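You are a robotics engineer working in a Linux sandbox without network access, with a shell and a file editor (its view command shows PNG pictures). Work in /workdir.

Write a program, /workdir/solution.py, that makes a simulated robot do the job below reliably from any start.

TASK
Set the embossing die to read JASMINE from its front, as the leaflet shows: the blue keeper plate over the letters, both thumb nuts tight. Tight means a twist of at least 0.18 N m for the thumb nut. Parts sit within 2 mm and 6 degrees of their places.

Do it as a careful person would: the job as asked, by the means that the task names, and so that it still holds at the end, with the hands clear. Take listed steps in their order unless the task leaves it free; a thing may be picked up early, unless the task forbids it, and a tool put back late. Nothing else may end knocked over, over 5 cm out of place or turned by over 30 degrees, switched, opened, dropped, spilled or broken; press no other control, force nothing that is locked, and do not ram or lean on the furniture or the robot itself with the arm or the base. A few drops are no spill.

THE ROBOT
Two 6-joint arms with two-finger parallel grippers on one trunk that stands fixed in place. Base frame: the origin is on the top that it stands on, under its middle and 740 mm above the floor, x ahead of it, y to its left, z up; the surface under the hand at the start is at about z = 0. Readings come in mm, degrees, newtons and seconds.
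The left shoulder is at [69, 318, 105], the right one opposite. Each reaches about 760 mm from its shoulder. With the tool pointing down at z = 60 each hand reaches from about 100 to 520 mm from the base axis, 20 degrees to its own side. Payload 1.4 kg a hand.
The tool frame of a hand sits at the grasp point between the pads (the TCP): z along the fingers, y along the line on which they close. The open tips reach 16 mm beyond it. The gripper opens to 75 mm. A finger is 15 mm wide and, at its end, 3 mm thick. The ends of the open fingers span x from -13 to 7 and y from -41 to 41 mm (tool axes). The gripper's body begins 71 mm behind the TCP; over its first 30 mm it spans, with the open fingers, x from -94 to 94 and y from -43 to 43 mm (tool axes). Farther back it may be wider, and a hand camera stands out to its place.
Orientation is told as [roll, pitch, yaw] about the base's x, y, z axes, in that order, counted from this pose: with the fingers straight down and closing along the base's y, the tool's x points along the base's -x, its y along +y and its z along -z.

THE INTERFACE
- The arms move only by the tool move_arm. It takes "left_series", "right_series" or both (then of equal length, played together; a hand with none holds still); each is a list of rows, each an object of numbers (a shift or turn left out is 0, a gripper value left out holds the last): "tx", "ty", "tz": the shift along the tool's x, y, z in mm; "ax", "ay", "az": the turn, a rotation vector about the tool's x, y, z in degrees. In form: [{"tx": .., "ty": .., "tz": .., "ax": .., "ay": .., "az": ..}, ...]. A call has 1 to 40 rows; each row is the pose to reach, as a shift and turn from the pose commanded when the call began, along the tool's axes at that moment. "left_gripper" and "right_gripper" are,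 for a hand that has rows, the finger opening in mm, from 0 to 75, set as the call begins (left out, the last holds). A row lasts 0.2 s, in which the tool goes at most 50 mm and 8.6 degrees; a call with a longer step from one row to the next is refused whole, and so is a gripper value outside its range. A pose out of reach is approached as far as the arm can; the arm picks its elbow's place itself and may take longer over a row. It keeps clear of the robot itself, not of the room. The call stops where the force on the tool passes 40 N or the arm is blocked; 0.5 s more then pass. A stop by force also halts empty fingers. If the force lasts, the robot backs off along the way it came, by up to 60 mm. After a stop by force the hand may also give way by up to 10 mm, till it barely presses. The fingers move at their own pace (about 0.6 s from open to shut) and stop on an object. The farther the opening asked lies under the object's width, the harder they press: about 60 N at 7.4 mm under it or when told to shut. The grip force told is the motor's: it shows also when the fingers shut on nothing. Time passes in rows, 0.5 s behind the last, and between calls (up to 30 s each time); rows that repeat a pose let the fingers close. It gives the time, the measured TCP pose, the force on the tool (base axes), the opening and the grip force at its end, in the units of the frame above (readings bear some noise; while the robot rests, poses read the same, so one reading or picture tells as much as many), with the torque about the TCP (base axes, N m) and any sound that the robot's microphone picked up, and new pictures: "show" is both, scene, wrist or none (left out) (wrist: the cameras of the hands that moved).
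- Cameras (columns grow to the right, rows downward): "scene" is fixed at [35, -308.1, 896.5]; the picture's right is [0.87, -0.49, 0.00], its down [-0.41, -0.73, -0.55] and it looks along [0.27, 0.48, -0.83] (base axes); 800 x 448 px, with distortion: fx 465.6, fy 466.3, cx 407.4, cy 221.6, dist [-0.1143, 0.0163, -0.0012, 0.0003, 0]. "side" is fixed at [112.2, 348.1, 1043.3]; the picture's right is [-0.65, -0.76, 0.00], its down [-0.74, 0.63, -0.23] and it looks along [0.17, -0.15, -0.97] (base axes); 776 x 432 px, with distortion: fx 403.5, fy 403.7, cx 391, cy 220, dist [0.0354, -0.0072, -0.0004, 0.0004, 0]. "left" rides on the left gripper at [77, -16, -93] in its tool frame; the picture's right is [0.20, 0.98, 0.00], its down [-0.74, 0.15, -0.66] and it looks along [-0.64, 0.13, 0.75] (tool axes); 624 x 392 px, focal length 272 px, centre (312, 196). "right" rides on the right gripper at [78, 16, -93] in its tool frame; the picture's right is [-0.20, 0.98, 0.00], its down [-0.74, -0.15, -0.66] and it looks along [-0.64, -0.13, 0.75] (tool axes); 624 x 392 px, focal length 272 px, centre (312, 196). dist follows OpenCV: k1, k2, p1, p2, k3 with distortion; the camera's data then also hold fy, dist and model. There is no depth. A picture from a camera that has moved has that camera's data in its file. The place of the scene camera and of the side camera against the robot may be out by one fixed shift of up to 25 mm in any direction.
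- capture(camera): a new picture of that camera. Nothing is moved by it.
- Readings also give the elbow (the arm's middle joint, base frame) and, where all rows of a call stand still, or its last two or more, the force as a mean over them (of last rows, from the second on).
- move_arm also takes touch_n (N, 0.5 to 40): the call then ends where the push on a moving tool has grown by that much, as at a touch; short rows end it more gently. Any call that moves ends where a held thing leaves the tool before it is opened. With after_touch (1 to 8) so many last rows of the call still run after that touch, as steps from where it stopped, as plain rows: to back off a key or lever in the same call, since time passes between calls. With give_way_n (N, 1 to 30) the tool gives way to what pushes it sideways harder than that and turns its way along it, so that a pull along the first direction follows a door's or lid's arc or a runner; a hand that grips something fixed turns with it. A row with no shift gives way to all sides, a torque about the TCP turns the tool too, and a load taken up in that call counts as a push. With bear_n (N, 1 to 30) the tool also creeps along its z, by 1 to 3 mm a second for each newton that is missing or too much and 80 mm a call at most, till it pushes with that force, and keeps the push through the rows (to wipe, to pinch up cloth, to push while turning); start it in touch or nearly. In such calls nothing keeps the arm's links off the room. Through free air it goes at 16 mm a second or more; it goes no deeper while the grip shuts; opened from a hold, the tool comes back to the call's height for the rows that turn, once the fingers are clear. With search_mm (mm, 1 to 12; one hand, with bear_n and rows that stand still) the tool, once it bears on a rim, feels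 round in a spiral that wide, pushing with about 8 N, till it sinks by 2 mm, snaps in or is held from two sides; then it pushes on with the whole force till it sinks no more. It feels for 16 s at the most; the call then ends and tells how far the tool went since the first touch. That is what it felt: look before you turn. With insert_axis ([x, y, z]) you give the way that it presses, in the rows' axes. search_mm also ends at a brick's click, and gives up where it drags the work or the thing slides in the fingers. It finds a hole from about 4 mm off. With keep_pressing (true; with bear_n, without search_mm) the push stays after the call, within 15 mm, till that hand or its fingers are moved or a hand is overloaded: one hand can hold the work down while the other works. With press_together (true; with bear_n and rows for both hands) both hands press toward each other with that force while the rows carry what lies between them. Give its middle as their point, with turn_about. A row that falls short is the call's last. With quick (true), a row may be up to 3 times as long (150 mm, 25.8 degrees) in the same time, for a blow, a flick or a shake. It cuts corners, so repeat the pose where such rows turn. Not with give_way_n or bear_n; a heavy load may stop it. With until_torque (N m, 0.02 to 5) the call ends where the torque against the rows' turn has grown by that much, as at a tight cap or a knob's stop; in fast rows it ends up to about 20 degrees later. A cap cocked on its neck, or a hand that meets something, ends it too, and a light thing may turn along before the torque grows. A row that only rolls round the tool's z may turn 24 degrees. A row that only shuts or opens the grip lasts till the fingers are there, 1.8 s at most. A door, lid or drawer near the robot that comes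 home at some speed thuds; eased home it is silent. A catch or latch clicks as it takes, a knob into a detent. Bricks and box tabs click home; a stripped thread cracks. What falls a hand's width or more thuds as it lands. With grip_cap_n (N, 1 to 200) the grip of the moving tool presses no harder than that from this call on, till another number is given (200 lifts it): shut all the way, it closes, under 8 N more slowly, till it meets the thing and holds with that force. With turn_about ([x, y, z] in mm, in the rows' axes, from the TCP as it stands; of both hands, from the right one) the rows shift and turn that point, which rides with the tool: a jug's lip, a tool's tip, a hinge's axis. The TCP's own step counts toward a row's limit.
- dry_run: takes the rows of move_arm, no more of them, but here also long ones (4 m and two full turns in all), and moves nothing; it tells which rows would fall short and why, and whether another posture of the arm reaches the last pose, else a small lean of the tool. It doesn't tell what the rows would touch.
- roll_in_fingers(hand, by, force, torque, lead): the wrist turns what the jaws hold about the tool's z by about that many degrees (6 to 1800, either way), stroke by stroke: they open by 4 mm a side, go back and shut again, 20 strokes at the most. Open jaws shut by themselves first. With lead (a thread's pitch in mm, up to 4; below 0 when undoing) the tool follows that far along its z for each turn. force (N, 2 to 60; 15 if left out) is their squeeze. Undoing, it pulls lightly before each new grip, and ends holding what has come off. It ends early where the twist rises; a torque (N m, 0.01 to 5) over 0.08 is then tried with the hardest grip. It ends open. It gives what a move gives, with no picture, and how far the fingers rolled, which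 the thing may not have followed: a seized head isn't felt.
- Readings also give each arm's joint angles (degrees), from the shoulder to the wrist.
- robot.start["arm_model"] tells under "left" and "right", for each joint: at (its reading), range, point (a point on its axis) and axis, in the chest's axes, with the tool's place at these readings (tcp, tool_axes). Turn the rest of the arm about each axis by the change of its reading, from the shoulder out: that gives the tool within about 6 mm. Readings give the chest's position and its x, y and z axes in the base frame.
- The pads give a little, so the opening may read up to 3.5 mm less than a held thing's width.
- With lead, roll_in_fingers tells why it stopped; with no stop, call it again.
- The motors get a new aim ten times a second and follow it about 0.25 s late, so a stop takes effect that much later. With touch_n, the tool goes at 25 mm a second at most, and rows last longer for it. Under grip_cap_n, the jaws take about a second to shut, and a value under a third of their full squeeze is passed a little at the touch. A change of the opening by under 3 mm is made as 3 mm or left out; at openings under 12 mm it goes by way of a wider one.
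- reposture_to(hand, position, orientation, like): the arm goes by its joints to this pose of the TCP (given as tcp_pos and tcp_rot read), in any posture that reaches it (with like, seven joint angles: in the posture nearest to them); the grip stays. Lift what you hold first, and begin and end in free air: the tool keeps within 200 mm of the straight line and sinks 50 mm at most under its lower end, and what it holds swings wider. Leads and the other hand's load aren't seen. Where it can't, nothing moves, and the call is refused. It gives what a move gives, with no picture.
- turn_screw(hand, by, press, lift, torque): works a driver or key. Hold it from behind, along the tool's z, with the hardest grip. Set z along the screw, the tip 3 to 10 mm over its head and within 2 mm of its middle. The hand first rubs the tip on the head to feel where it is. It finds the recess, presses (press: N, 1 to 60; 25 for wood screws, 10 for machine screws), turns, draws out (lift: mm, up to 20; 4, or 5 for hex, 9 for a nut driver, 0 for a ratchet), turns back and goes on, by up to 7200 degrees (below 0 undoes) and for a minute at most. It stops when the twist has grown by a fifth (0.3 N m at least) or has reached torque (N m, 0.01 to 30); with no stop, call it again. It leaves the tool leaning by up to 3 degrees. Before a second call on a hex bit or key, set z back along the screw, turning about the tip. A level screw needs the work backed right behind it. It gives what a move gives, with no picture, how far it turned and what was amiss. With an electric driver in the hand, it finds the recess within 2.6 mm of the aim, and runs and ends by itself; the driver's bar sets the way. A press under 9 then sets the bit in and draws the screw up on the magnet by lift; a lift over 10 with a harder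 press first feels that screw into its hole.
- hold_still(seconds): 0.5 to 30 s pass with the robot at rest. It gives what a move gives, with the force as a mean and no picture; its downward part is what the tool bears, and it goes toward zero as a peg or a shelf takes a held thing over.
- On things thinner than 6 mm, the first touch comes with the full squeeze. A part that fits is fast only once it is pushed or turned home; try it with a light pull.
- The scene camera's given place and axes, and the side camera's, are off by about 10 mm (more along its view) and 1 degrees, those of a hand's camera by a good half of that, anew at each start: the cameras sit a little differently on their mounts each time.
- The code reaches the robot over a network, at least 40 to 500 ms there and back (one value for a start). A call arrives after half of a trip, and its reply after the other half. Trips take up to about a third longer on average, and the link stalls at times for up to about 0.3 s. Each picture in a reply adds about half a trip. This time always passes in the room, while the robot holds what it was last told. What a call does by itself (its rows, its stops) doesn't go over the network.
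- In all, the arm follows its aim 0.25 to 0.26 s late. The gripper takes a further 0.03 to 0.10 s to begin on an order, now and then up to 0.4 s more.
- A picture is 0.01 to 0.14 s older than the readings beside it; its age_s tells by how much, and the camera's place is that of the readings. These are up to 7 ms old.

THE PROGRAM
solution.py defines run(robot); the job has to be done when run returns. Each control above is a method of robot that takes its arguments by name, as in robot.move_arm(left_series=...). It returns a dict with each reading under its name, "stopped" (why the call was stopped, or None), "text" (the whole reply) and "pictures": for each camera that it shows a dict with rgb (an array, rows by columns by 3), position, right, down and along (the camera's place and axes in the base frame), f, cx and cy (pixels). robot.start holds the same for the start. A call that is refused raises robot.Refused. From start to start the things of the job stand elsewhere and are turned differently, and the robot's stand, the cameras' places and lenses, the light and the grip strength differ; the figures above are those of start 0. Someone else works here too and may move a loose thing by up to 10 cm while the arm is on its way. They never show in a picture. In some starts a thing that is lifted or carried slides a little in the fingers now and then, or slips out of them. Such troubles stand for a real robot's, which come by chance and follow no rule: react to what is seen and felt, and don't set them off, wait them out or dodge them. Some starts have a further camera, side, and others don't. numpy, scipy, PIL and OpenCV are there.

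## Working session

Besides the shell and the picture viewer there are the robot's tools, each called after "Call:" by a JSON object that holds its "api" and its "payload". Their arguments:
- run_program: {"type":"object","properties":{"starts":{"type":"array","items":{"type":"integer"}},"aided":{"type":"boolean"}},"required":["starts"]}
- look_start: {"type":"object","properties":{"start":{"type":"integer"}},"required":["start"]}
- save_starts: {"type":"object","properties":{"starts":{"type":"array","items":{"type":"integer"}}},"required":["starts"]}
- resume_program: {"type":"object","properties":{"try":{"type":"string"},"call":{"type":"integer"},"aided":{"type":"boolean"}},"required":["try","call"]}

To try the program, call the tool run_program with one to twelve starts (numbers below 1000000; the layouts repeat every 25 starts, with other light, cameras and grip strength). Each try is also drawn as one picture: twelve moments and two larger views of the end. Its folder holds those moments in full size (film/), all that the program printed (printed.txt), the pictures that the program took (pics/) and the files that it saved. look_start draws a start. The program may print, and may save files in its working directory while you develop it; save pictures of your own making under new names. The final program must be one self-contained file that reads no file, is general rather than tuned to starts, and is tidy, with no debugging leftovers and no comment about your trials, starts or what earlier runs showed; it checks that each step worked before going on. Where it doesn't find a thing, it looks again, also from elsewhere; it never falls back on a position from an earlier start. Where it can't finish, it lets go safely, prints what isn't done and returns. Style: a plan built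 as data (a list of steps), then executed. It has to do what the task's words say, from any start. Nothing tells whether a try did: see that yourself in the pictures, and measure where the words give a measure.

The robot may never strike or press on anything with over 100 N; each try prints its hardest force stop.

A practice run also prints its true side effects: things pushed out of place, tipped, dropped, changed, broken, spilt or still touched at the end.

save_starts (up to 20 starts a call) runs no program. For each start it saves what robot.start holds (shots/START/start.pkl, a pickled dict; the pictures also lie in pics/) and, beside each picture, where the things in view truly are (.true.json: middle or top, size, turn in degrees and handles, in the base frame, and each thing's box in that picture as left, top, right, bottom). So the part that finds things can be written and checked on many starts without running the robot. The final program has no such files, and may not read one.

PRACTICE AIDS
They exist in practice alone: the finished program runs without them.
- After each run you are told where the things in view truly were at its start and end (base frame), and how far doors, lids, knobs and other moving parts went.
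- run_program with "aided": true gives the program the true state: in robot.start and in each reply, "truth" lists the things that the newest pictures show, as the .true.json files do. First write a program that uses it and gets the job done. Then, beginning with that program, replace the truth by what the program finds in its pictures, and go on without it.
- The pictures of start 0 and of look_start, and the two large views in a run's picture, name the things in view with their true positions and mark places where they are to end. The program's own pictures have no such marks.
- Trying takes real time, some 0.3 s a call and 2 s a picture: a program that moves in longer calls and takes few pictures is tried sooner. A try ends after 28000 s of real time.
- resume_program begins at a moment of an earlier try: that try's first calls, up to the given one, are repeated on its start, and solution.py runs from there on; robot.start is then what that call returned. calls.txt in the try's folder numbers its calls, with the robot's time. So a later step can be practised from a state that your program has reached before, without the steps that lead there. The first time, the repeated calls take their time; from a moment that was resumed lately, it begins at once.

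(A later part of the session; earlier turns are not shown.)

```bash
cd /workdir; cat src/60_grasp* src/65_fallen* src/90_plan*
```

```text
# ---------------------------------------------------------------- ways to hold the parts

TIP = np.array([0.5, 0.0, 16.3])
WIDTHS = {"block": 18.0, "plate": 48.0, "nut": 28.4}
RIM_TILT, RIM_OPENING = 66.0, 22.0


def facing(yaw, tilt):
    """Tool axes with the fingers pointing down, and by tilt toward the direction yaw."""
    return rot((0, 0, yaw)) @ rot((0, -tilt, 0)) @ TOOL_DOWN


def pinch(yaw, tilt, ahead, height, at=(0, 0, 0)):
    """The tool's pose with its tip so far ahead of a point and so high above it."""
    axes = facing(yaw, tilt)
    return pose(at + rot((0, 0, yaw)) @ (ahead, 0, height) - axes @ TIP, axes)


def nut_pinch(yaw, tilt):
    return pinch(yaw, tilt, 0.13 * tilt - 2, 6.5 + 0.03 * tilt)


def grasps(kind):
    """The tool's poses in the part's own frame, and what each costs."""
    if kind == "block":
        found = [(pinch(yaw, tilt, 0.22 * tilt - 3.4, 14.5 + 0.03 * tilt), abs(tilt - 8) / 25)
                 for yaw in (0, 180) for tilt in (-10, 0, 8, 16, 24, 30, 35, 38, 40, 42, 44, 48, 52)]
    elif kind == "nut":
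        found = [(nut_pinch(yaw, tilt), tilt / 25) for yaw in range(0, 360, 15) for tilt in (0, 10, 20, 28, 34, 40, 45)]
    else:
        found = [(pinch(yaw, tilt, 0.08 * tilt - 1, 2 + 0.08 * tilt), tilt / 25)
                 for yaw in (0, 180) for tilt in (0, 8, 16, 24, 30, 35, 40, 44)]
    return np.array([grasp for grasp, _ in found]), np.array([cost for _, cost in found])


def fetching_grasps(kind):
    """Grasps that serve only to bring a part nearer: across a block, or with one finger under a rim
    and the other on top, where the hand lies nearly flat and reaches farthest."""
    if kind == "block":
        tools = [pinch(yaw, tilt, 0.22 * tilt - 3.4, 14.5 + 0.03 * tilt) for yaw in (90, 270) for tilt in range(0, 51, 10)]
        return np.array(tools), np.tile(np.arange(6) * 0.4, 2)
    if kind == "nut":
        found = [(yaw, RIM_TILT + more, rot((0, 0, yaw)) @ (-9.5 - more / 3, 0, 3.5), 3 + more)
                 for yaw in range(0, 360, 5) for more in (0, 3)]
    else:
        found = [(end + turn, RIM_TILT, rot((0, 0, end)) @ (-108, -0.3 * turn, -9), 3 + abs(turn) / 30)
                 for end in (0, 180) for turn in range(-50, 51, 10)]
    tools = [pinch(yaw, tilt, 0, 0, lower_tip - RIM_OPENING / 2 * facing(yaw, tilt)[:, 0])
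             @ pose(axes=rot((0, 0, roll))) for yaw, tilt, lower_tip, _ in found for roll in (-90, 90)]
    return np.array(tools), np.repeat([cost for *_, cost in found], 2)


def tilt_of(tools):
    return np.degrees(np.arccos(np.clip(-tools[..., 2, 2], -1, 1)))


def by_rim(tools):
    return np.abs(tools[..., 2, 1]) > 0.6


def above(tools, height):
    """The poses from which these grasps are reached; a rim is reached from behind."""
    return shifted(tools, height * UP - 32 * by_rim(tools)[..., None] * tools[..., :3, 2] * (1, 1, 0))


def awkwardness(hand, tools, opening=None, ignore=(), lift=35.0, wary=0.0):
    """How awkward it is to work at each of these tool poses and above it; infinite where it cannot be done.
    Without an opening, only the joints count."""
    joints = hand.aim(np.stack([tools, above(tools, lift)]).reshape(2, -1, 4, 4))
    leeway = hand.leeway(joints).min(0)
    room = np.where(leeway > 2, 9.0, -1.0)
    if opening is not None and (leeway > 2).any():
        room[leeway > 2] = hand.room(joints[0, leeway > 2], opening, ignore=ignore, alone=True, wary=wary) + 1
    cost = np.where(room >= 0, 5 / np.maximum(leeway, 2) + 1 / (np.maximum(room, 0) + 0.7), np.inf)
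    return cost.reshape(tools.shape[:-2])


def between_pads(hold, kind):
    """The part's pose in the tool's frame once the pads have centred it and squared it up."""
    axis = np.argmax(np.abs(hold[1, :3]))
    normal, pivot = hold[:3, axis] * np.sign(hold[1, axis]), apply(inverse(hold), TIP)
    pivot[axis] = MIDDLES[kind] * (axis == 2)
    if kind == "nut" and axis < 2:
        normal, pivot = (0, 1, 0) - hold[1, 2] * hold[:3, 2], np.array([0, 0, 12.0])
    axes = rot(np.degrees(np.cross(normal, (0, 1, 0)))) @ hold[:3, :3]
    return pose(apply(hold, pivot) * (1, 0, 1) - axes @ pivot, axes)


def vantages(hand, point, distances, steepness=0.3):
    """Tool poses from which the hand's camera has the point in view, best first, with their costs."""
    spots = [apply(hand.mount, distance * np.array(ray))
             for distance in distances for ray in ((0, -0.24, 0.97), (0, 0, 1))]
    axes = np.array([facing(yaw, tilt) for yaw in range(0, 360, 15) for tilt in (-15, 0, 12, 24, 36, 46)])
    tools = np.concatenate([pose(point - axes @ spot, axes) for spot in spots])
    joints, eyes = hand.aim(tools), (tools @ hand.mount)[:, :3, 3]
    leeway, away = hand.leeway(joints), np.linalg.norm(eyes - point, axis=1)
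    steep = (eyes[:, 2] - point[2]) / away
    keep = (leeway > 5) & (steep > steepness) & (tools[:, 2, 3] > 65)
    if keep.any():
        keep[keep] = hand.room(joints[keep], 75, alone=True) > 10 + 7 * hand.doubt
    for thing in hand.things:
        if thing.kind in ("leaflet", "pole") and keep.any():
            keep[keep] = ~thing.hides(eyes[keep], point)
    costs = (4 / leeway + 2.5 * (1 - steep) + away / 150 + np.abs(joints - hand.joints).max(1) / 200)[keep]
    return tools[keep][np.argsort(costs)], np.sort(costs)


# ---------------------------------------------------------------- parts that have fallen

FLOORS = {"tray": (140, 68, 4.0), "die": (*DIE_HALF, 0.0), "plate": (*PLATE_HALF, PLATE_TOP)}  # half sizes and top
SWING = (-40, -34, -26, -15, 0, 15, 26, 34, 40, 45)  # the tilts at which the hand works close to the bench top


def floor_at(things, point):
    """The height of the topmost flat thing under a point."""
    return max((thing.pose[2, 3] + FLOORS[thing.kind][2] for thing in things if thing.kind in FLOORS
                and (np.abs(apply(inverse(thing.pose), point)[:2]) < FLOORS[thing.kind][:2]).all()), default=0.0)


def ink_shown(view, where):
    """How much of a letter shows at the head of a block."""
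    points = np.vstack([patch(6, 7, z, step=1.0) for z in (27.5, 29.5)])
    points = points[~behind_boxes(points, apply(inverse(where), view.camera[:3, 3]), BLOCK_BOXES)]
    return min(1.0, np.sqrt(view.looks("ink", apply(where, points)).sum()) / 4) if len(points) else 0.0


def fit_stances(view, kind, place, hidden):
    """The best fit of a block or a nut that lies any way up on the top at a place, and its merit."""
    shape, shifts = block_shape() if kind == "block" else nut_shape, grid(*[np.arange(-12, 13, 1.5)] * 2, 0)
    fits = []
    for turn, height, _ in STANCES[kind]:
        guesses = []
        for yaw in range(0, 360 if 0 < norm(turn) < 180 else {"block": 180, "nut": 1}[kind], 15):
            where = lying(kind, rot(yaw * UP) @ rot(turn), place + height * UP)
            samples = placed(shape(apply(inverse(where), view.camera[:3, 3]), view), where)
            strengths = edge_strength(view, samples, shifts)
            guesses.append((strengths.max(), shifted(where, shifts[np.argmax(strengths)])))
        fits += [fit([view], shape, where, (6, 6, 2, 4, 4, 8), (5, 4, 3, 2, 2), hidden, 1.0)
                 for _, where in sorted(guesses, key=lambda guess: -guess[0])[:4]]
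    merits = [found.merit() + (25 * ink_shown(view, found.pose) if kind == "block" else 0) for found in fits]
    return fits[np.argmax(merits)], max(merits)


def fit_fallen(view, thing, others, near, span, hidden):
    """The plausible fits, best first, of a part that may lie anyhow within span of a place."""
    if thing.kind == "plate":
        guesses = [where @ pose((x, 0, 0)) for z in (0, 16, 32) for x in (0, -20, 20) for _, where in
                   search([view], PATTERNS["plate"], np.r_[near[:2], z], span, 2.5, np.arange(0, 180, 4))]
        found = max((fit([view], plate_shape, guess, (15, 15, 10, 8, 5, 4), (14, 10, 8, 7, 5, 3.5, 2.5, 2), hidden, 1.5)
                     for guess in guesses), key=Fit.merit)
        return [found] if found.share > 0.55 and found.count > 120 else []
    view = copy.deepcopy(view)
    for other in others:
        if other.kind == thing.kind:
            view.strike(view.project(apply(other.pose, corners_of(SOLIDS[other.kind]))))
        for x in POCKETS if (other.kind, thing.kind) == ("die", "block") else ():
            view.strike(view.project(apply(other.pose, grid((x - 9, x + 9), (-13, 13), 0))))
    eye, fits = view.camera[:3, 3], []
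    for score, blob in search([view], PATTERNS[f"fallen {thing.kind}"], np.r_[near[:2], 12], span, 2, [0], 4, 25):
        def on_ray(level):
            return eye + (blob[:3, 3] - eye) * (eye[2] - level - 12) / (eye[2] - 12) - 12 * UP
        fits += [fit_stances(view, thing.kind, on_ray(level), hidden) for level in
                 {floor_at(others, on_ray(z)) for z in (0, DIE_TOP)} if score > 0.15]
    return [found for found, _ in sorted(fits, key=lambda pair: -pair[1]) if found.share > 0.55 and found.count > 30
            and all(other.distance(apply(found.pose, MIDDLES[thing.kind] * UP)) > 2 for other in others)]


def nearest_twin(thing, where):
    """Of the poses that look just like this one: the nearest to the thing's own."""
    twins = where @ flat(0, 0, 0, np.arange(0, 360, 2 if thing.kind == "nut" else 180))
    return twins[np.argmin(np.linalg.norm(gap(thing.pose, twins)[:, 3:], axis=1))]


def toppled_grasps(thing, floor):
    """Sets of the tool's poses in a toppled part's own frame, one for each direction of closing, with their costs."""
    axes, middle = thing.pose[:3, :3], thing.middle
    headings = [np.degrees(np.arctan2(y, x)) for x, y, z in axes.T[::-2] if abs(z) < 0.75][:1]
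    for yaw in np.add.outer(headings or [0], np.arange(0, 360, 30 if thing.kind == "nut" else 90)).ravel():
        closing = np.abs(facing(yaw, 0)[:, 1] @ axes)
        square = max(closing[2], np.hypot(*closing[:2]) if thing.kind == "nut" else closing.max())
        if square > 0.9:
            tools = np.array([pinch(yaw, tilt, 0.07 * tilt, max(-4, floor + 2.8 + 0.1 * abs(tilt) - middle[2]), middle)
                              for tilt in SWING])
            yield inverse(thing.pose) @ tools, np.abs(SWING) / 40 + 40 * (1 - square)


def righting_attitudes(kind, grasp):
    """The poses over a spot in which a part can be let go so that it settles in a stance, with their costs."""
    def folded(up):
        return (*np.abs(up[:2]), up[2]) if kind == "block" else (0, np.hypot(*up[:2]), up[2])

    for tilt, (turn, height, grasps_left) in itertools.product(SWING, STANCES[kind]):
        axes = facing(0, tilt) @ grasp[:3, :3].T
        lean = np.degrees(np.arccos(min(1, np.dot(folded(axes[2]), folded(rot(turn)[2])))))
        attitude = lying(kind, rot(-yaw_of(axes) * UP) @ axes, (height + lean / 7) * UP)
        balls = np.vstack([FINGER_BALLS, HAND_BALLS])
        if lean < (15 if grasps_left else 22) and (apply(attitude @ grasp, balls[:, :3])[:, 2] > balls[:, 3]).all():
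            yield attitude, 8 * grasps_left + lean / 9 + (tilt / 35) ** 2


# ---------------------------------------------------------------- the steps

def find_die(bench):
    bench.survey()
    bench.refresh_views()
    bench.survey()
    first = bench.seek(bench.die)
    for hand in (first, first.other):
        bench.calibrate(hand)
    if bench.find_front() > 0:
        bench.calibration.turn_die()
        bench.die.pose = bench.die.pose @ flat(0, 0, 0, 180)


def find_parts(bench):
    bench.read_tray()
    bench.correct_cameras()
    bench.find_leaflet(20 if len(bench.views) > 1 else 30)
    bench.seek(bench.all("plate")[0])
    while len(bench.all("nut")) < len(STUDS):
        known = [nut.pose[:2, 3] for nut in bench.all("nut")]
        where = next(where for _, where, _ in bench.candidates("nut", 3)
                     if all(norm(where[:2, 3] - place) > 22 for place in known))
        bench.things.append(Thing("nut", where, 15))
        bench.seek(bench.things[-1])


def next_fetch(bench):
    """Of the plate and the nuts that lie too far for a proper grasp: the easiest one to bring nearer, and how.
    If none can be had, a nut that may be in the way."""
    def moves(parts, avoided=()):
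        for part in parts:
            with contextlib.suppress(Trouble):
                yield part, stopover_move(bench, part, seats_of(bench, part), avoided=avoided)

    loose = [part for part in bench.all("nut") + bench.all("plate") if part.seat is None]
    for part in loose:
        if part.margin:
            bench.seek(part)
    far = [part for part in loose if direct_move(bench, part, seats_of(bench, part)).cost >= DETOUR]
    beside = [nut for nut in loose if nut.kind == "nut" and any(0 < apart(nut, part) < 200 for part in far)]
    options = list(moves(far)) or list(moves(beside, far))
    return min(options, key=lambda option: option[1].cost, default=(None, None))


def fetch_far_parts(bench):
    for _ in range(8):
        part, move = next_fetch(bench)
        if part is None:
            return
        if take(bench, part, move):
            set_down(move.hand, move)


def read_word(bench):
    """For each pocket: how well the right letter shows in it the right way up, and how well anything else."""
    right, other = np.zeros(len(WORD)), np.zeros(len(WORD))
    for x in (0, -45, 45):
        hand, view = bench.look_at(apply(bench.die.pose, (x, 0, 20)), (150, 190, 240))
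        if hand is None:
            continue
        die = bench.see_die(hand, view)
        for k, letter in enumerate(WORD):
            seat = die @ pocket_seat(k)
            scores = {(name, turn * (name not in SYMMETRIC)): score for turn in (0, 180)
                      for name, (score, _) in bench.letter_scores(view, seat, (turn,)).items()}
            score = scores.pop((letter, 0))
            if score > right[k]:
                right[k], other[k] = score, max(scores.values())
        if (right > np.maximum(other, 0.25)).all():
            break
    return right, other


def check_word(bench):
    for letter, right, other in zip(WORD, *read_word(bench)):
        block = bench.block(letter)
        if max(right, other) < 0.12:
            block.seat, block.margin = None, 1
            bring(bench, block)
        elif other > right + 0.2:
            raise Trouble(f"the die does not read {WORD} at the {letter}")


def lay_plate(bench):
    bring(bench, bench.all("plate")[0])


def fasten_nut(bench, stud):
    nut = next((nut for nut in bench.all("nut") if nut.seat is not None and nut.seat[0, 3] == stud), None)
    if nut is None:
        nut = min((nut for nut in bench.all("nut") if nut.seat is None),
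                  key=lambda nut: (not nut.fallen, direct_move(bench, nut, seats_of(bench, nut)).cost))
        bring(bench, nut)
    screw_down(bench, nut)


def clear_hands(bench):
    recover(bench)
    for hand in bench.hands:
        hand.park()


SURVEY = [("find the die and its front", find_die), ("find the letters, the plate and the nuts", find_parts)]


def assembly(bench):
    return ([("fetch the far parts", fetch_far_parts)]
            + [(f"set the {block}", bring, block) for block in letter_order(bench)]
            + [("check the word", check_word), ("lay the keeper plate", lay_plate)]
            + [(f"fasten nut {n + 1}", fasten_nut, stud) for n, stud in enumerate(STUDS)])


def recover(bench):
    """After a trouble: get the hands empty and clear of the work."""
    for hand in bench.hands:
        thing, lost = hand.load, hand.load and hand.width < 5
        if lost:
            let_go(hand, levelled(hand.tool @ hand.hold, 0), 40)
            thing.margin, thing.fallen = 1, True
        if hand.tool[2, 3] < 85:
            hand.rise(90 - hand.tool[2, 3], 6, may_stop=True)
        if lost:
            check_if_seated(bench, thing)
        elif thing:
            move = Move(0, hand, inverse(hand.hold), hand.source, False)
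            with contextlib.suppress(Trouble):
                move = stopover_move(bench, thing, seats_of(bench, thing))
            set_down(hand, move)
    for thing in bench.things:
        thing.margin = max(thing.margin, thing.fallen)


def perform(bench, step):
    name, action, *arguments = step
    for attempt in range(6):
        try:
            if attempt:
                recover(bench)
            action(bench, *arguments)
            print(f"done: {name}")
            return True
        except (Trouble, ValueError, bench.robot.Refused) as trouble:
            print(f"trouble with '{name}': {trouble}")
    return False


def run(robot):
    bench = Bench(robot)
    plan = list(SURVEY)
    while plan and perform(bench, plan[0]):
        if plan.pop(0) == SURVEY[-1]:
            plan += assembly(bench)
    perform(bench, ("clear the hands", clear_hands))
    if plan:
        print("NOT DONE: " + "; ".join(step[0] for step in plan))
```

```bash
cd /workdir; cat src/70_bench*
```

```text
# ---------------------------------------------------------------- finding out what lies where

WORD, SYMMETRIC = "JASMINE", "SINO"
REACHED = (np.array([330.0, 100.0]), (560, 620))  # the middle and the half size of the part of the bench that is searched
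ALL_YAWS = {"die": np.arange(0, 180, 4), "tray": np.arange(0, 180, 4), "plate": np.arange(0, 180, 4), "nut": [0],
            "block": [0, 45, 90, 135]}


def levelled(where, level):
    return flat(*where[:2, 3], level, yaw_of(where))


def best_fit(view, shape, guesses, spread, reaches, hidden, noise):
    """The best fit from several level guesses, leaving out those that end up leaning."""
    fits = [fit([view], shape, guess, spread, reaches, hidden, noise) for guess in guesses]
    return max(fits, key=lambda found: (lean_of(found.pose) < 2 + 2.5 * spread[3], found.merit()))


def filled_die_shape(parts):
    """The shape of the die with these blocks, and perhaps the plate, on their seats."""
    blocks = [part for part in parts if part.kind == "block"]

    def shape(eye, view):
        samples = die_shape(eye, view)
        if len(parts) > len(blocks):
            samples = np.vstack([samples[~behind_boxes(samples[:, :3], eye, PLATE_BOXES, 0.7)], plate_shape(eye, view)])
        for block in blocks:
            samples = samples[~Thing("block", block.seat).hides(samples[:, :3], eye)]
        return np.vstack([samples] + [placed(letter_edges(block.letter, eye - block.seat[:3, 3]), shifted(block.seat, UP))
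                                      for block in blocks])
    return shape


class Bench:
    """The things on the bench and the arms that look for them."""

    def __init__(self, robot):
        self.robot, self.things = robot, [Thing("pole", pose())]
        self.hands = left, right = [Hand(robot, side, self.things) for side in SIDES]
        left.other, right.other = right, left
        self.calibration = Calibration(self.hands)
        self.views = {name: self.without_arms(View(picture))
                      for name, picture in robot.start["pictures"].items() if name not in SIDES}
        self.glimpses, self.faces = [], {}

    def all(self, kind):
        return [thing for thing in self.things if thing.kind == kind]

    def block(self, letter):
        return next((block for block in self.all("block") if block.letter == letter), None)

    @property
    def die(self):
        return self.all("die")[0]

    # -------- the fixed cameras

    def without_arms(self, view):
        for hand in self.hands:
            centres, radii = hand.balls(hand.joints)
            centres = apply(inverse(view.camera), centres[0])
            for pixel, size in zip(view.pixels(centres), view.focal[0] * (radii + 8) / np.maximum(centres[:, 2], 100)):
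                cv2.circle(view.clear, (int(pixel[0]), int(pixel[1])), int(size), 0, -1)
        return view

    def refresh_views(self):
        for hand in self.hands:
            hand.park()
        for name, view in self.views.items():
            self.views[name] = self.without_arms(View(self.robot.capture(camera=name)["pictures"][name], view.camera))

    def candidates(self, kind, count=1):
        """The likeliest places [(score, pose, camera)] of a kind of thing."""
        centre, span = np.r_[REACHED[0], LEVELS[kind][0]], REACHED[1]
        step = 2.5 if kind in ("nut", "block") else 5
        found = [(score, where, name) for name, view in self.views.items()
                 for score, where in search([view], PATTERNS[kind], centre, span, step, ALL_YAWS[kind], count)]
        return sorted(found, key=lambda candidate: -candidate[0])

    def find_leaflet(self, margin):
        """The leaflet stands facing the die."""
        views = list(self.views.values())
        found = [search(views, PATTERNS["leaflet"], np.r_[REACHED[0], 0], REACHED[1], 8, yaw + np.arange(0, 30, 3))[0]
                 for yaw in range(0, 360, 30)]
        sights = [apply(inverse(where), self.die.pose[:3, 3]) for _, where in found]
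        found = [candidate for candidate, (x, y, _) in zip(found, sights) if -y > 0.6 * abs(x) + 100]
        self.things[:] = [thing for thing in self.things if thing.kind != "leaflet"]
        if found:
            self.things.append(Thing("leaflet", max(found, key=lambda candidate: candidate[0])[1], margin))

    def survey(self):
        """A first, rough place for everything."""
        del self.things[1:]
        for kind in ("die", "tray", "plate"):
            found = self.candidates(kind)
            self.things.append(Thing(kind, found[0][1], 50))
            self.glimpses += [(self.things[-1], where, name) for _, where, name in found]
        self.find_leaflet(60)

    def correct_cameras(self):
        """Set the fixed cameras right by the things that a hand's camera has found since."""
        ends = np.array([(-110, 0, 0), (110, 0, 0)])
        for name, view in self.views.items():
            pairs = [(apply(seen, ends * np.sign(seen[:3, 0] @ thing.pose[:3, 0])), apply(thing.pose, ends))
                     for thing, seen, camera in self.glimpses if camera == name and not thing.margin]
            pairs = [pair for pair in pairs if np.linalg.norm(pair[0] - pair[1], axis=1).max() < 90]
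            if pairs:
                seen, true = np.concatenate(pairs, 1)
                pixels, told = view.project(seen), view.camera

                def misses(step):
                    return np.r_[(view.pixels(apply(inverse(moved(told, step)), true)) - pixels).ravel() / 2,
                                 step / (20, 20, 20, 1, 1, 1)]
                view.camera = moved(told, least_squares(misses, np.zeros(6), loss="soft_l1").x)
        self.glimpses = []

    # -------- the hands' cameras

    def hider(self, *seen):
        """A test for points that lie behind loose things other than those to be seen."""
        things = [thing for thing in self.things if thing.kind in WIDTHS and thing not in seen and not thing.margin]
        return lambda points, eye: np.any([np.zeros(len(points), bool)]
                                          + [thing.hides(points, eye) for thing in things], 0)

    def level_of(self, kind, where):
        if kind in STANCES:
            return 4.0 * (self.all("tray")[0].distance(np.r_[where[:2, 3], 2]) <= 0)
        return min(LEVELS[kind], key=lambda z: abs(z - where[2, 3]))

    def learn(self, hand, thing, found):
        """Take a sighting in; gives the thing's pose as this hand has to reckon with it here."""
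        seen = inverse(hand.tool) @ found.pose
        level = self.level_of(thing.kind, found.pose)
        self.calibration.add(hand, found, level, thing.kind == "die")
        thing.pose, thing.margin = levelled(hand.tool @ seen, level), 0
        if thing.kind == "plate" and level:
            self.things[:] = [other for other in self.things if other.kind != "rest"]
            self.things.append(Thing("rest", levelled(thing.pose, 0)))
        if thing.kind == "die":
            thing.pose = flat(*self.calibration.die[:2], DIE_TOP, self.calibration.die[2])
            for part in self.things:
                part.pose = part.pose if part.seat is None else thing.pose @ part.seat
        return hand.tool @ seen

    def see_die(self, hand, view):
        """The die's pose as this view shows it; the expected one if the view tells nothing."""
        parts = [part for part in self.things if part.seat is not None and part.kind != "nut"]
        spread = hand.doubt * np.array([2, 2, 1.2, 0.4, 0.4, 0.4])
        starts = [((0, 0, 0), (10, 7, 5, 3.5, 2.5, 2))] + [(start, (4, 3, 2, 2)) for start in
                                                           ((0, 0, 0), (2, 0, 0), (-2, 0, 0), (0, 2, 0), (0, -2, 0))]
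        found = max((fit([view], filled_die_shape(parts), self.die.pose, spread, reaches, self.hider(*parts), 1.0, start)
                     for start, reaches in starts), key=Fit.merit)
        return self.learn(hand, self.die, found) if found.share > 0.5 and found.count > 60 else self.die.pose

    def spot(self, hand, view, thing, near, span, turn=None):
        """The thing's pose if it shows within span of a place and within turn of its yaw, else None."""
        if thing.fallen:
            return self.spot_fallen(hand, view, thing, near, span)
        kind, doubt = thing.kind, hand.doubt
        pattern = PATTERNS[thing.letter or kind]
        yaws = ALL_YAWS[kind] if kind != "block" else np.arange(0, 360, 8)
        if turn is not None and kind != "nut":
            yaws = yaw_of(thing.pose) + np.arange(-turn, turn + 1, 3)
        step = {"block": 0.7, "nut": 1.5}.get(kind, 2.5)
        others = [other.pose[:2, 3] for other in self.all(kind) if other is not thing and not other.margin]
        places = [(score, where) for level in LEVELS[kind] for score, where in search(
            [view], pattern, np.r_[near[:2], level], span, step, yaws, 1 if span < 30 else 3, 25)
            if score > 0.25 and all(norm(other - where[:2, 3]) > 14 for other in others)]
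        if kind == "tray":
            if not places or places[0][0] < 0.6:
                return None
            thing.pose, thing.margin = places[0][1], 0
            return thing.pose
        if kind == "block":
            places = [place for place in places if self.reads_as(view, place[1], thing.letter)]
        guesses = [levelled(where, self.level_of(kind, where)) for _, where in places]
        if kind != "block" or thing.letter in SYMMETRIC:
            guesses = [where @ flat(0, 0, 0, 180 * (where[:3, 0] @ thing.pose[:3, 0] < 0)) for where in guesses]
        guesses += [thing.pose] * (kind == "die" and not thing.margin)
        if not guesses:
            return None
        if doubt > 2:
            guesses = [shifted(guess, z * UP) for guess in guesses for z in (-12, 0, 12)]
        spread, noise = np.array([15, 15, 3 * doubt, doubt, doubt, 0.1 if kind == "nut" else 4]), 0.5
        if kind == "plate":
            spread, noise = 0.45 * spread, 1.5
        reaches = (6, 5, 3.5, 2.5, 2) if kind == "block" else (14, 10, 8, 7, 5, 3.5, 2.5, 2)
        found = best_fit(view, thing.shape(), guesses, spread, reaches, self.hider(thing), noise)
        if kind in ("die", "plate"):
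            guesses = [found.pose @ pose((x, 0, 0)) for x in (-40, -20, -10, 0, 10, 20, 40)]
            found = best_fit(view, thing.shape(), guesses, spread, reaches[2:], self.hider(thing), noise)
        if found.share < 0.55 or found.count < (25 if kind in ("block", "nut") else 150):
            return None
        return self.learn(hand, thing, found)

    def spot_fallen(self, hand, view, thing, near, span):
        """The same for a part that may have fallen; it no longer counts as such if it stands as it should."""
        others = [other for other in self.things if other is not thing and not other.margin]
        for found in fit_fallen(view, thing, others, near, span, self.hider(thing)):
            level, lean = (0, 2.5) if thing.kind == "plate" else (self.level_of(thing.kind, found.pose), 9)
            if lean_of(found.pose) > lean or abs(found.pose[2, 3] - level) > 5:
                thing.pose, thing.margin, thing.fallen = nearest_twin(thing, found.pose), 0, True
                return thing.pose
            was_fallen, thing.fallen = thing.fallen, False
            where = self.spot(hand, view, thing, found.pose[:3, 3], 10)
            if where is not None:
                return where
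            thing.fallen = was_fallen
        return None

    def see_again(self, hand, thing, where):
        """The pose of a thing that was just seen, now from close by; None if it is gone."""
        view, spread = hand.look(), np.array([1.2, 1.2, 1.2, 0.6, 0.6, 0.1 if thing.kind == "nut" else 1])
        starts, least, farthest = grid([0], (0, -2.5, 2.5) if thing.kind == "plate" else [0], 0), 0.4, 6
        if thing.fallen:
            spread, least, farthest = np.array([3, 3, 2, 2, 2, 2]), 0.33, 11
            starts = grid(*[(0, -3.5, 3.5, -7, 7)] * 2, 0) @ where[:3, :3]
        found = max((fit([view], thing.shape(), where, spread, (8, 6, 5, 3.5, 2.5, 2)[2 * thing.fallen:],
                         self.hider(thing), 1.0, start) for start in starts), key=Fit.merit)
        return found.pose if found.share > least and norm(gap(where, found.pose)[:3]) < farthest else None

    @staticmethod
    def letter_scores(view, where, turns=(0, 180)):
        """For each letter: how well it shows at a place, and its best pose there."""
        yaws = np.add.outer(yaw_of(where) + np.array(turns), (-3, 0, 3)).ravel()
        return {letter: search([view], PATTERNS[letter], where[:3, 3], 4, 0.6, yaws)[0] for letter in STROKES}

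    def reads_as(self, view, where, letter, turns=(0, 90, 180, 270)):
        """Seen aslant, the walls of a raised letter fatten it, so a fatter one may score a little higher."""
        scores = {name: score for name, (score, _) in self.letter_scores(view, where, turns).items()}
        return scores[letter] > max(0.25, max(scores.values()) - 0.08)

    def read_tray(self):
        """Find the blocks in the tray, and tell which is which."""
        tray, slots = self.all("tray")[0], []
        self.seek(tray)
        unseen = patch(108, 36, 33, step=12)
        for x in (-65, 65, 0):
            wanted = apply(tray.pose, unseen[np.abs(unseen[:, 0] - x) < (70 if x else 110)])
            hand, view = self.look_at(wanted.mean(0), (150, 190, 240), wanted) if len(wanted) > 3 else (None, None)
            if hand is None:
                continue
            points = apply(tray.pose, unseen)
            unseen = unseen[(view.looks("clear", points) < 0.5) | (np.linalg.norm(points - view.camera[:3, 3], axis=1) > 270)]
            for score, where in search([view], PATTERNS["block"], tray.pose[:3, 3] + 4 * UP, 160, 1.5,
                                       [yaw_of(tray.pose)], 16, 24):
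                if score > 0.4 and self.level_of("block", where):
                    slots.append(self.letter_scores(view, where))
        slots.sort(key=lambda slot: -max(score for score, _ in slot.values()))
        places = np.array([max(slot.values(), key=lambda found: found[0])[1][:2, 3] for slot in slots])
        slots = [slot for k, slot in enumerate(slots) if (np.linalg.norm(places[:k] - places[k], axis=1) > 18).all()]
        gone = [block.letter for block in self.all("block") if block.seat is not None or block.pose[2, 3] < 1]
        letters = [letter for letter in STROKES if letter not in gone]
        scores = np.array([[slot[letter][0] for letter in letters] for slot in slots]).reshape(-1, len(letters))
        found = {letters[j]: slots[i][letters[j]][1] for i, j in zip(*linear_sum_assignment(-scores ** 3))
                 if scores[i, j] > 0.25}
        upright = sum(where[:3, 0] for letter, where in found.items() if letter not in SYMMETRIC)
        for letter in letters:
            if letter in found or letter in WORD:
                if self.block(letter) is None:
                    self.things.append(Thing("block", shifted(tray.pose, 4 * UP), letter=letter))
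                block = self.block(letter)
                block.pose, block.margin = found.get(letter, block.pose), 0 if letter in found else 1
                if letter in SYMMETRIC and np.dot(block.pose[:3, 0], upright).sum() < 0:
                    block.pose = block.pose @ flat(0, 0, 0, 180)

    def look_at(self, point, distances, wanted=()):
        """Bring the best placed hand's camera before a point, with many of the wanted points in view;
        gives the hand and its view."""
        options = []
        for hand in self.hands:
            tools, costs = vantages(hand, point, distances)
            if len(tools) and not hand.load:
                costs = costs - (4 * hand.sees(tools, wanted) if len(wanted) else 0) + 0.3 * hand.parked + hand.doubt / 3
                options += zip(costs, itertools.repeat(hand), tools)
        for _, hand, tool in sorted(options, key=lambda option: option[0])[:30:6]:
            with contextlib.suppress(Unreachable):
                return hand, hand.look_from(tool)
        return None, None

    def leads(self, thing, places, unseen):
        """Where to look for a thing: where it was, round there, where the fixed cameras suggest, then ever farther."""
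        last = thing.pose[:3, 3].copy()
        yield last
        for turn in range(22):
            if turn == 2 * thing.fallen and thing.kind != "block":
                self.refresh_views()
                known = [other.pose[:2, 3] for other in self.all(thing.kind) if other is not thing and not other.margin]
                yield from [where[:3, 3] for _, where, _ in self.candidates(thing.kind, 3 + len(known))
                            if all(norm(place - where[:2, 3]) > 25 for place in known)][:4]
            nearest = np.argmin(np.linalg.norm(places - last, axis=1) + 1e4 * ~unseen)
            unseen[nearest] = False
            yield places[nearest]

    def seek(self, thing):
        distances = {"block": (150, 190, 240), "nut": (150, 200, 260, 320, 400)}.get(thing.kind, (250, 300, 350, 420))
        places = grid(range(-120, 820, 25), range(-480, 760, 25), 12)
        unseen = self.all("pole")[0].distance(places) > 0
        for turn, lead in enumerate(self.leads(thing, places, unseen)):
            near = unseen & (np.linalg.norm(places - lead, axis=1) < 95)
            hand, view = self.look_at(np.r_[lead[:2], 25], distances, places[near] if turn or thing.fallen else ())
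            if hand is None:
                unseen &= ~near
                continue
            if self.spot(hand, view, thing, lead, 150) is not None:
                return hand
            if thing.kind in STANCES and not thing.fallen and self.spot_fallen(hand, view, thing, lead, 150) is not None:
                return hand
            shown = np.min([view.looks("clear", places + step) for step in grid((-12, 12), (-12, 12), 0)], 0) > 0.5
            unseen &= ~shown | self.die.hides(places, view.camera[:3, 3]) | (np.abs(places - lead).max(1) > 140)
        raise Trouble(f"the {thing} is nowhere to be seen")

    def find_again(self, thing):
        """A thing is not where it was; a block may have gone along with its tray."""
        thing.margin = 1
        if thing.kind == "block" and thing.pose[2, 3] > 1 and not thing.fallen:
            self.read_tray()

    def calibrate(self, hand):
        """Look at the die from postures far apart, which tells the arm's errors."""
        been = []
        for k in range(9):
            spots = [(0, (250, 300, 350))] if len(been) < 2 else [(x, (180, 220, 260)) for x in (-40, 40)]
            tools = np.concatenate([vantages(hand, apply(self.die.pose, (x, 0, 0)), away, 0.45)[0] for x, away in spots])
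            if len(been) == 6 or not len(tools):
                break
            shares = hand.sees(tools, apply(self.die.pose, patch(135, 30, 0, step=15)))
            tools = tools[shares >= min(0.88, shares.max() - 0.1)]
            apart = np.linalg.norm((hand.aim(tools)[:, None] - np.reshape(been, (-1, 6))) * (1, 1, 1, 1, 1, 0.5), axis=2)
            order = np.argsort(-apart.min(1, initial=1e3), kind="stable")
            try:
                view = hand.look_from(tools[order[5 * (k - len(been)) % len(order)]])
            except Unreachable:
                continue
            where = self.spot(hand, view, self.die, self.die.pose[:3, 3], 28 if len(been) > 2 else 70, 9)
            if where is not None:
                been.append(hand.joints)
                self.note_faces(view, inverse(hand.tool @ hand.mount) @ where)
                hand.doubt = (3, 3, 2, 1.5, 1, 1)[len(been) - 1]

    def note_faces(self, view, die):
        """Note how red the middle of each long face of the die looks; die is its pose in the camera's axes."""
        eye = inverse(die)[:3, 3]
        for side in (-1, 1):
            if side * eye[1] - DIE_HALF[1] > 0.2 * norm(eye):
                label = np.array([(x, side * DIE_HALF[1], z) for x in range(-20, 21, 2) for z in range(-17, -6, 2)])
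                pixels = view.pixels(apply(die, label))
                if view.sample(view.clear, pixels).mean() > 0.6:
                    self.faces[side] = max(self.faces.get(side, 0), view.sample(view.map("red"), pixels).mean())

    def find_front(self):
        """The front is the long face with the red label."""
        for side in (-1, 1):
            if side not in self.faces and max(self.faces.values(), default=0) < 0.1:
                hand, view = self.look_at(apply(self.die.pose, (0, side * 90, 20)), (160, 210))
                if hand:
                    self.note_faces(view, inverse(view.camera) @ self.die.pose)
        if not self.faces:
            raise Trouble("the front of the die cannot be seen")
        return max((-1, 1), key=lambda side: self.faces.get(side, 0.1))

    def free_spots(self, thing):
        """Level poses on the bare bench top where a thing can be set down."""
        places = grid(range(-60, 720, 30), range(-400, 660, 30), 0)
        spots = flat(places[:, :1], places[:, 1:2], 0, np.arange(0, 360, 30) + 0 * places[:, :1]).reshape(-1, 4, 4)
        balls = thing.balls()
        centres = apply(spots, balls[:, :3]) + 60 * UP
        others = [Thing(other.kind, shifted(other.pose, 60 * UP), other.margin)
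                  for other in self.things if other is not thing]
        around = apply(spots, np.vstack([balls[::3, :3] * (1, 1, 0) + step for step in grid((-22, 22), (-22, 22), 0)]))
        bare = np.max([view.looks("table", around) for view in self.views.values()], 0)
        return spots[(clearance(centres, balls[:, 3], others) > 24) & (bare.mean(1) > 0.7)]
```

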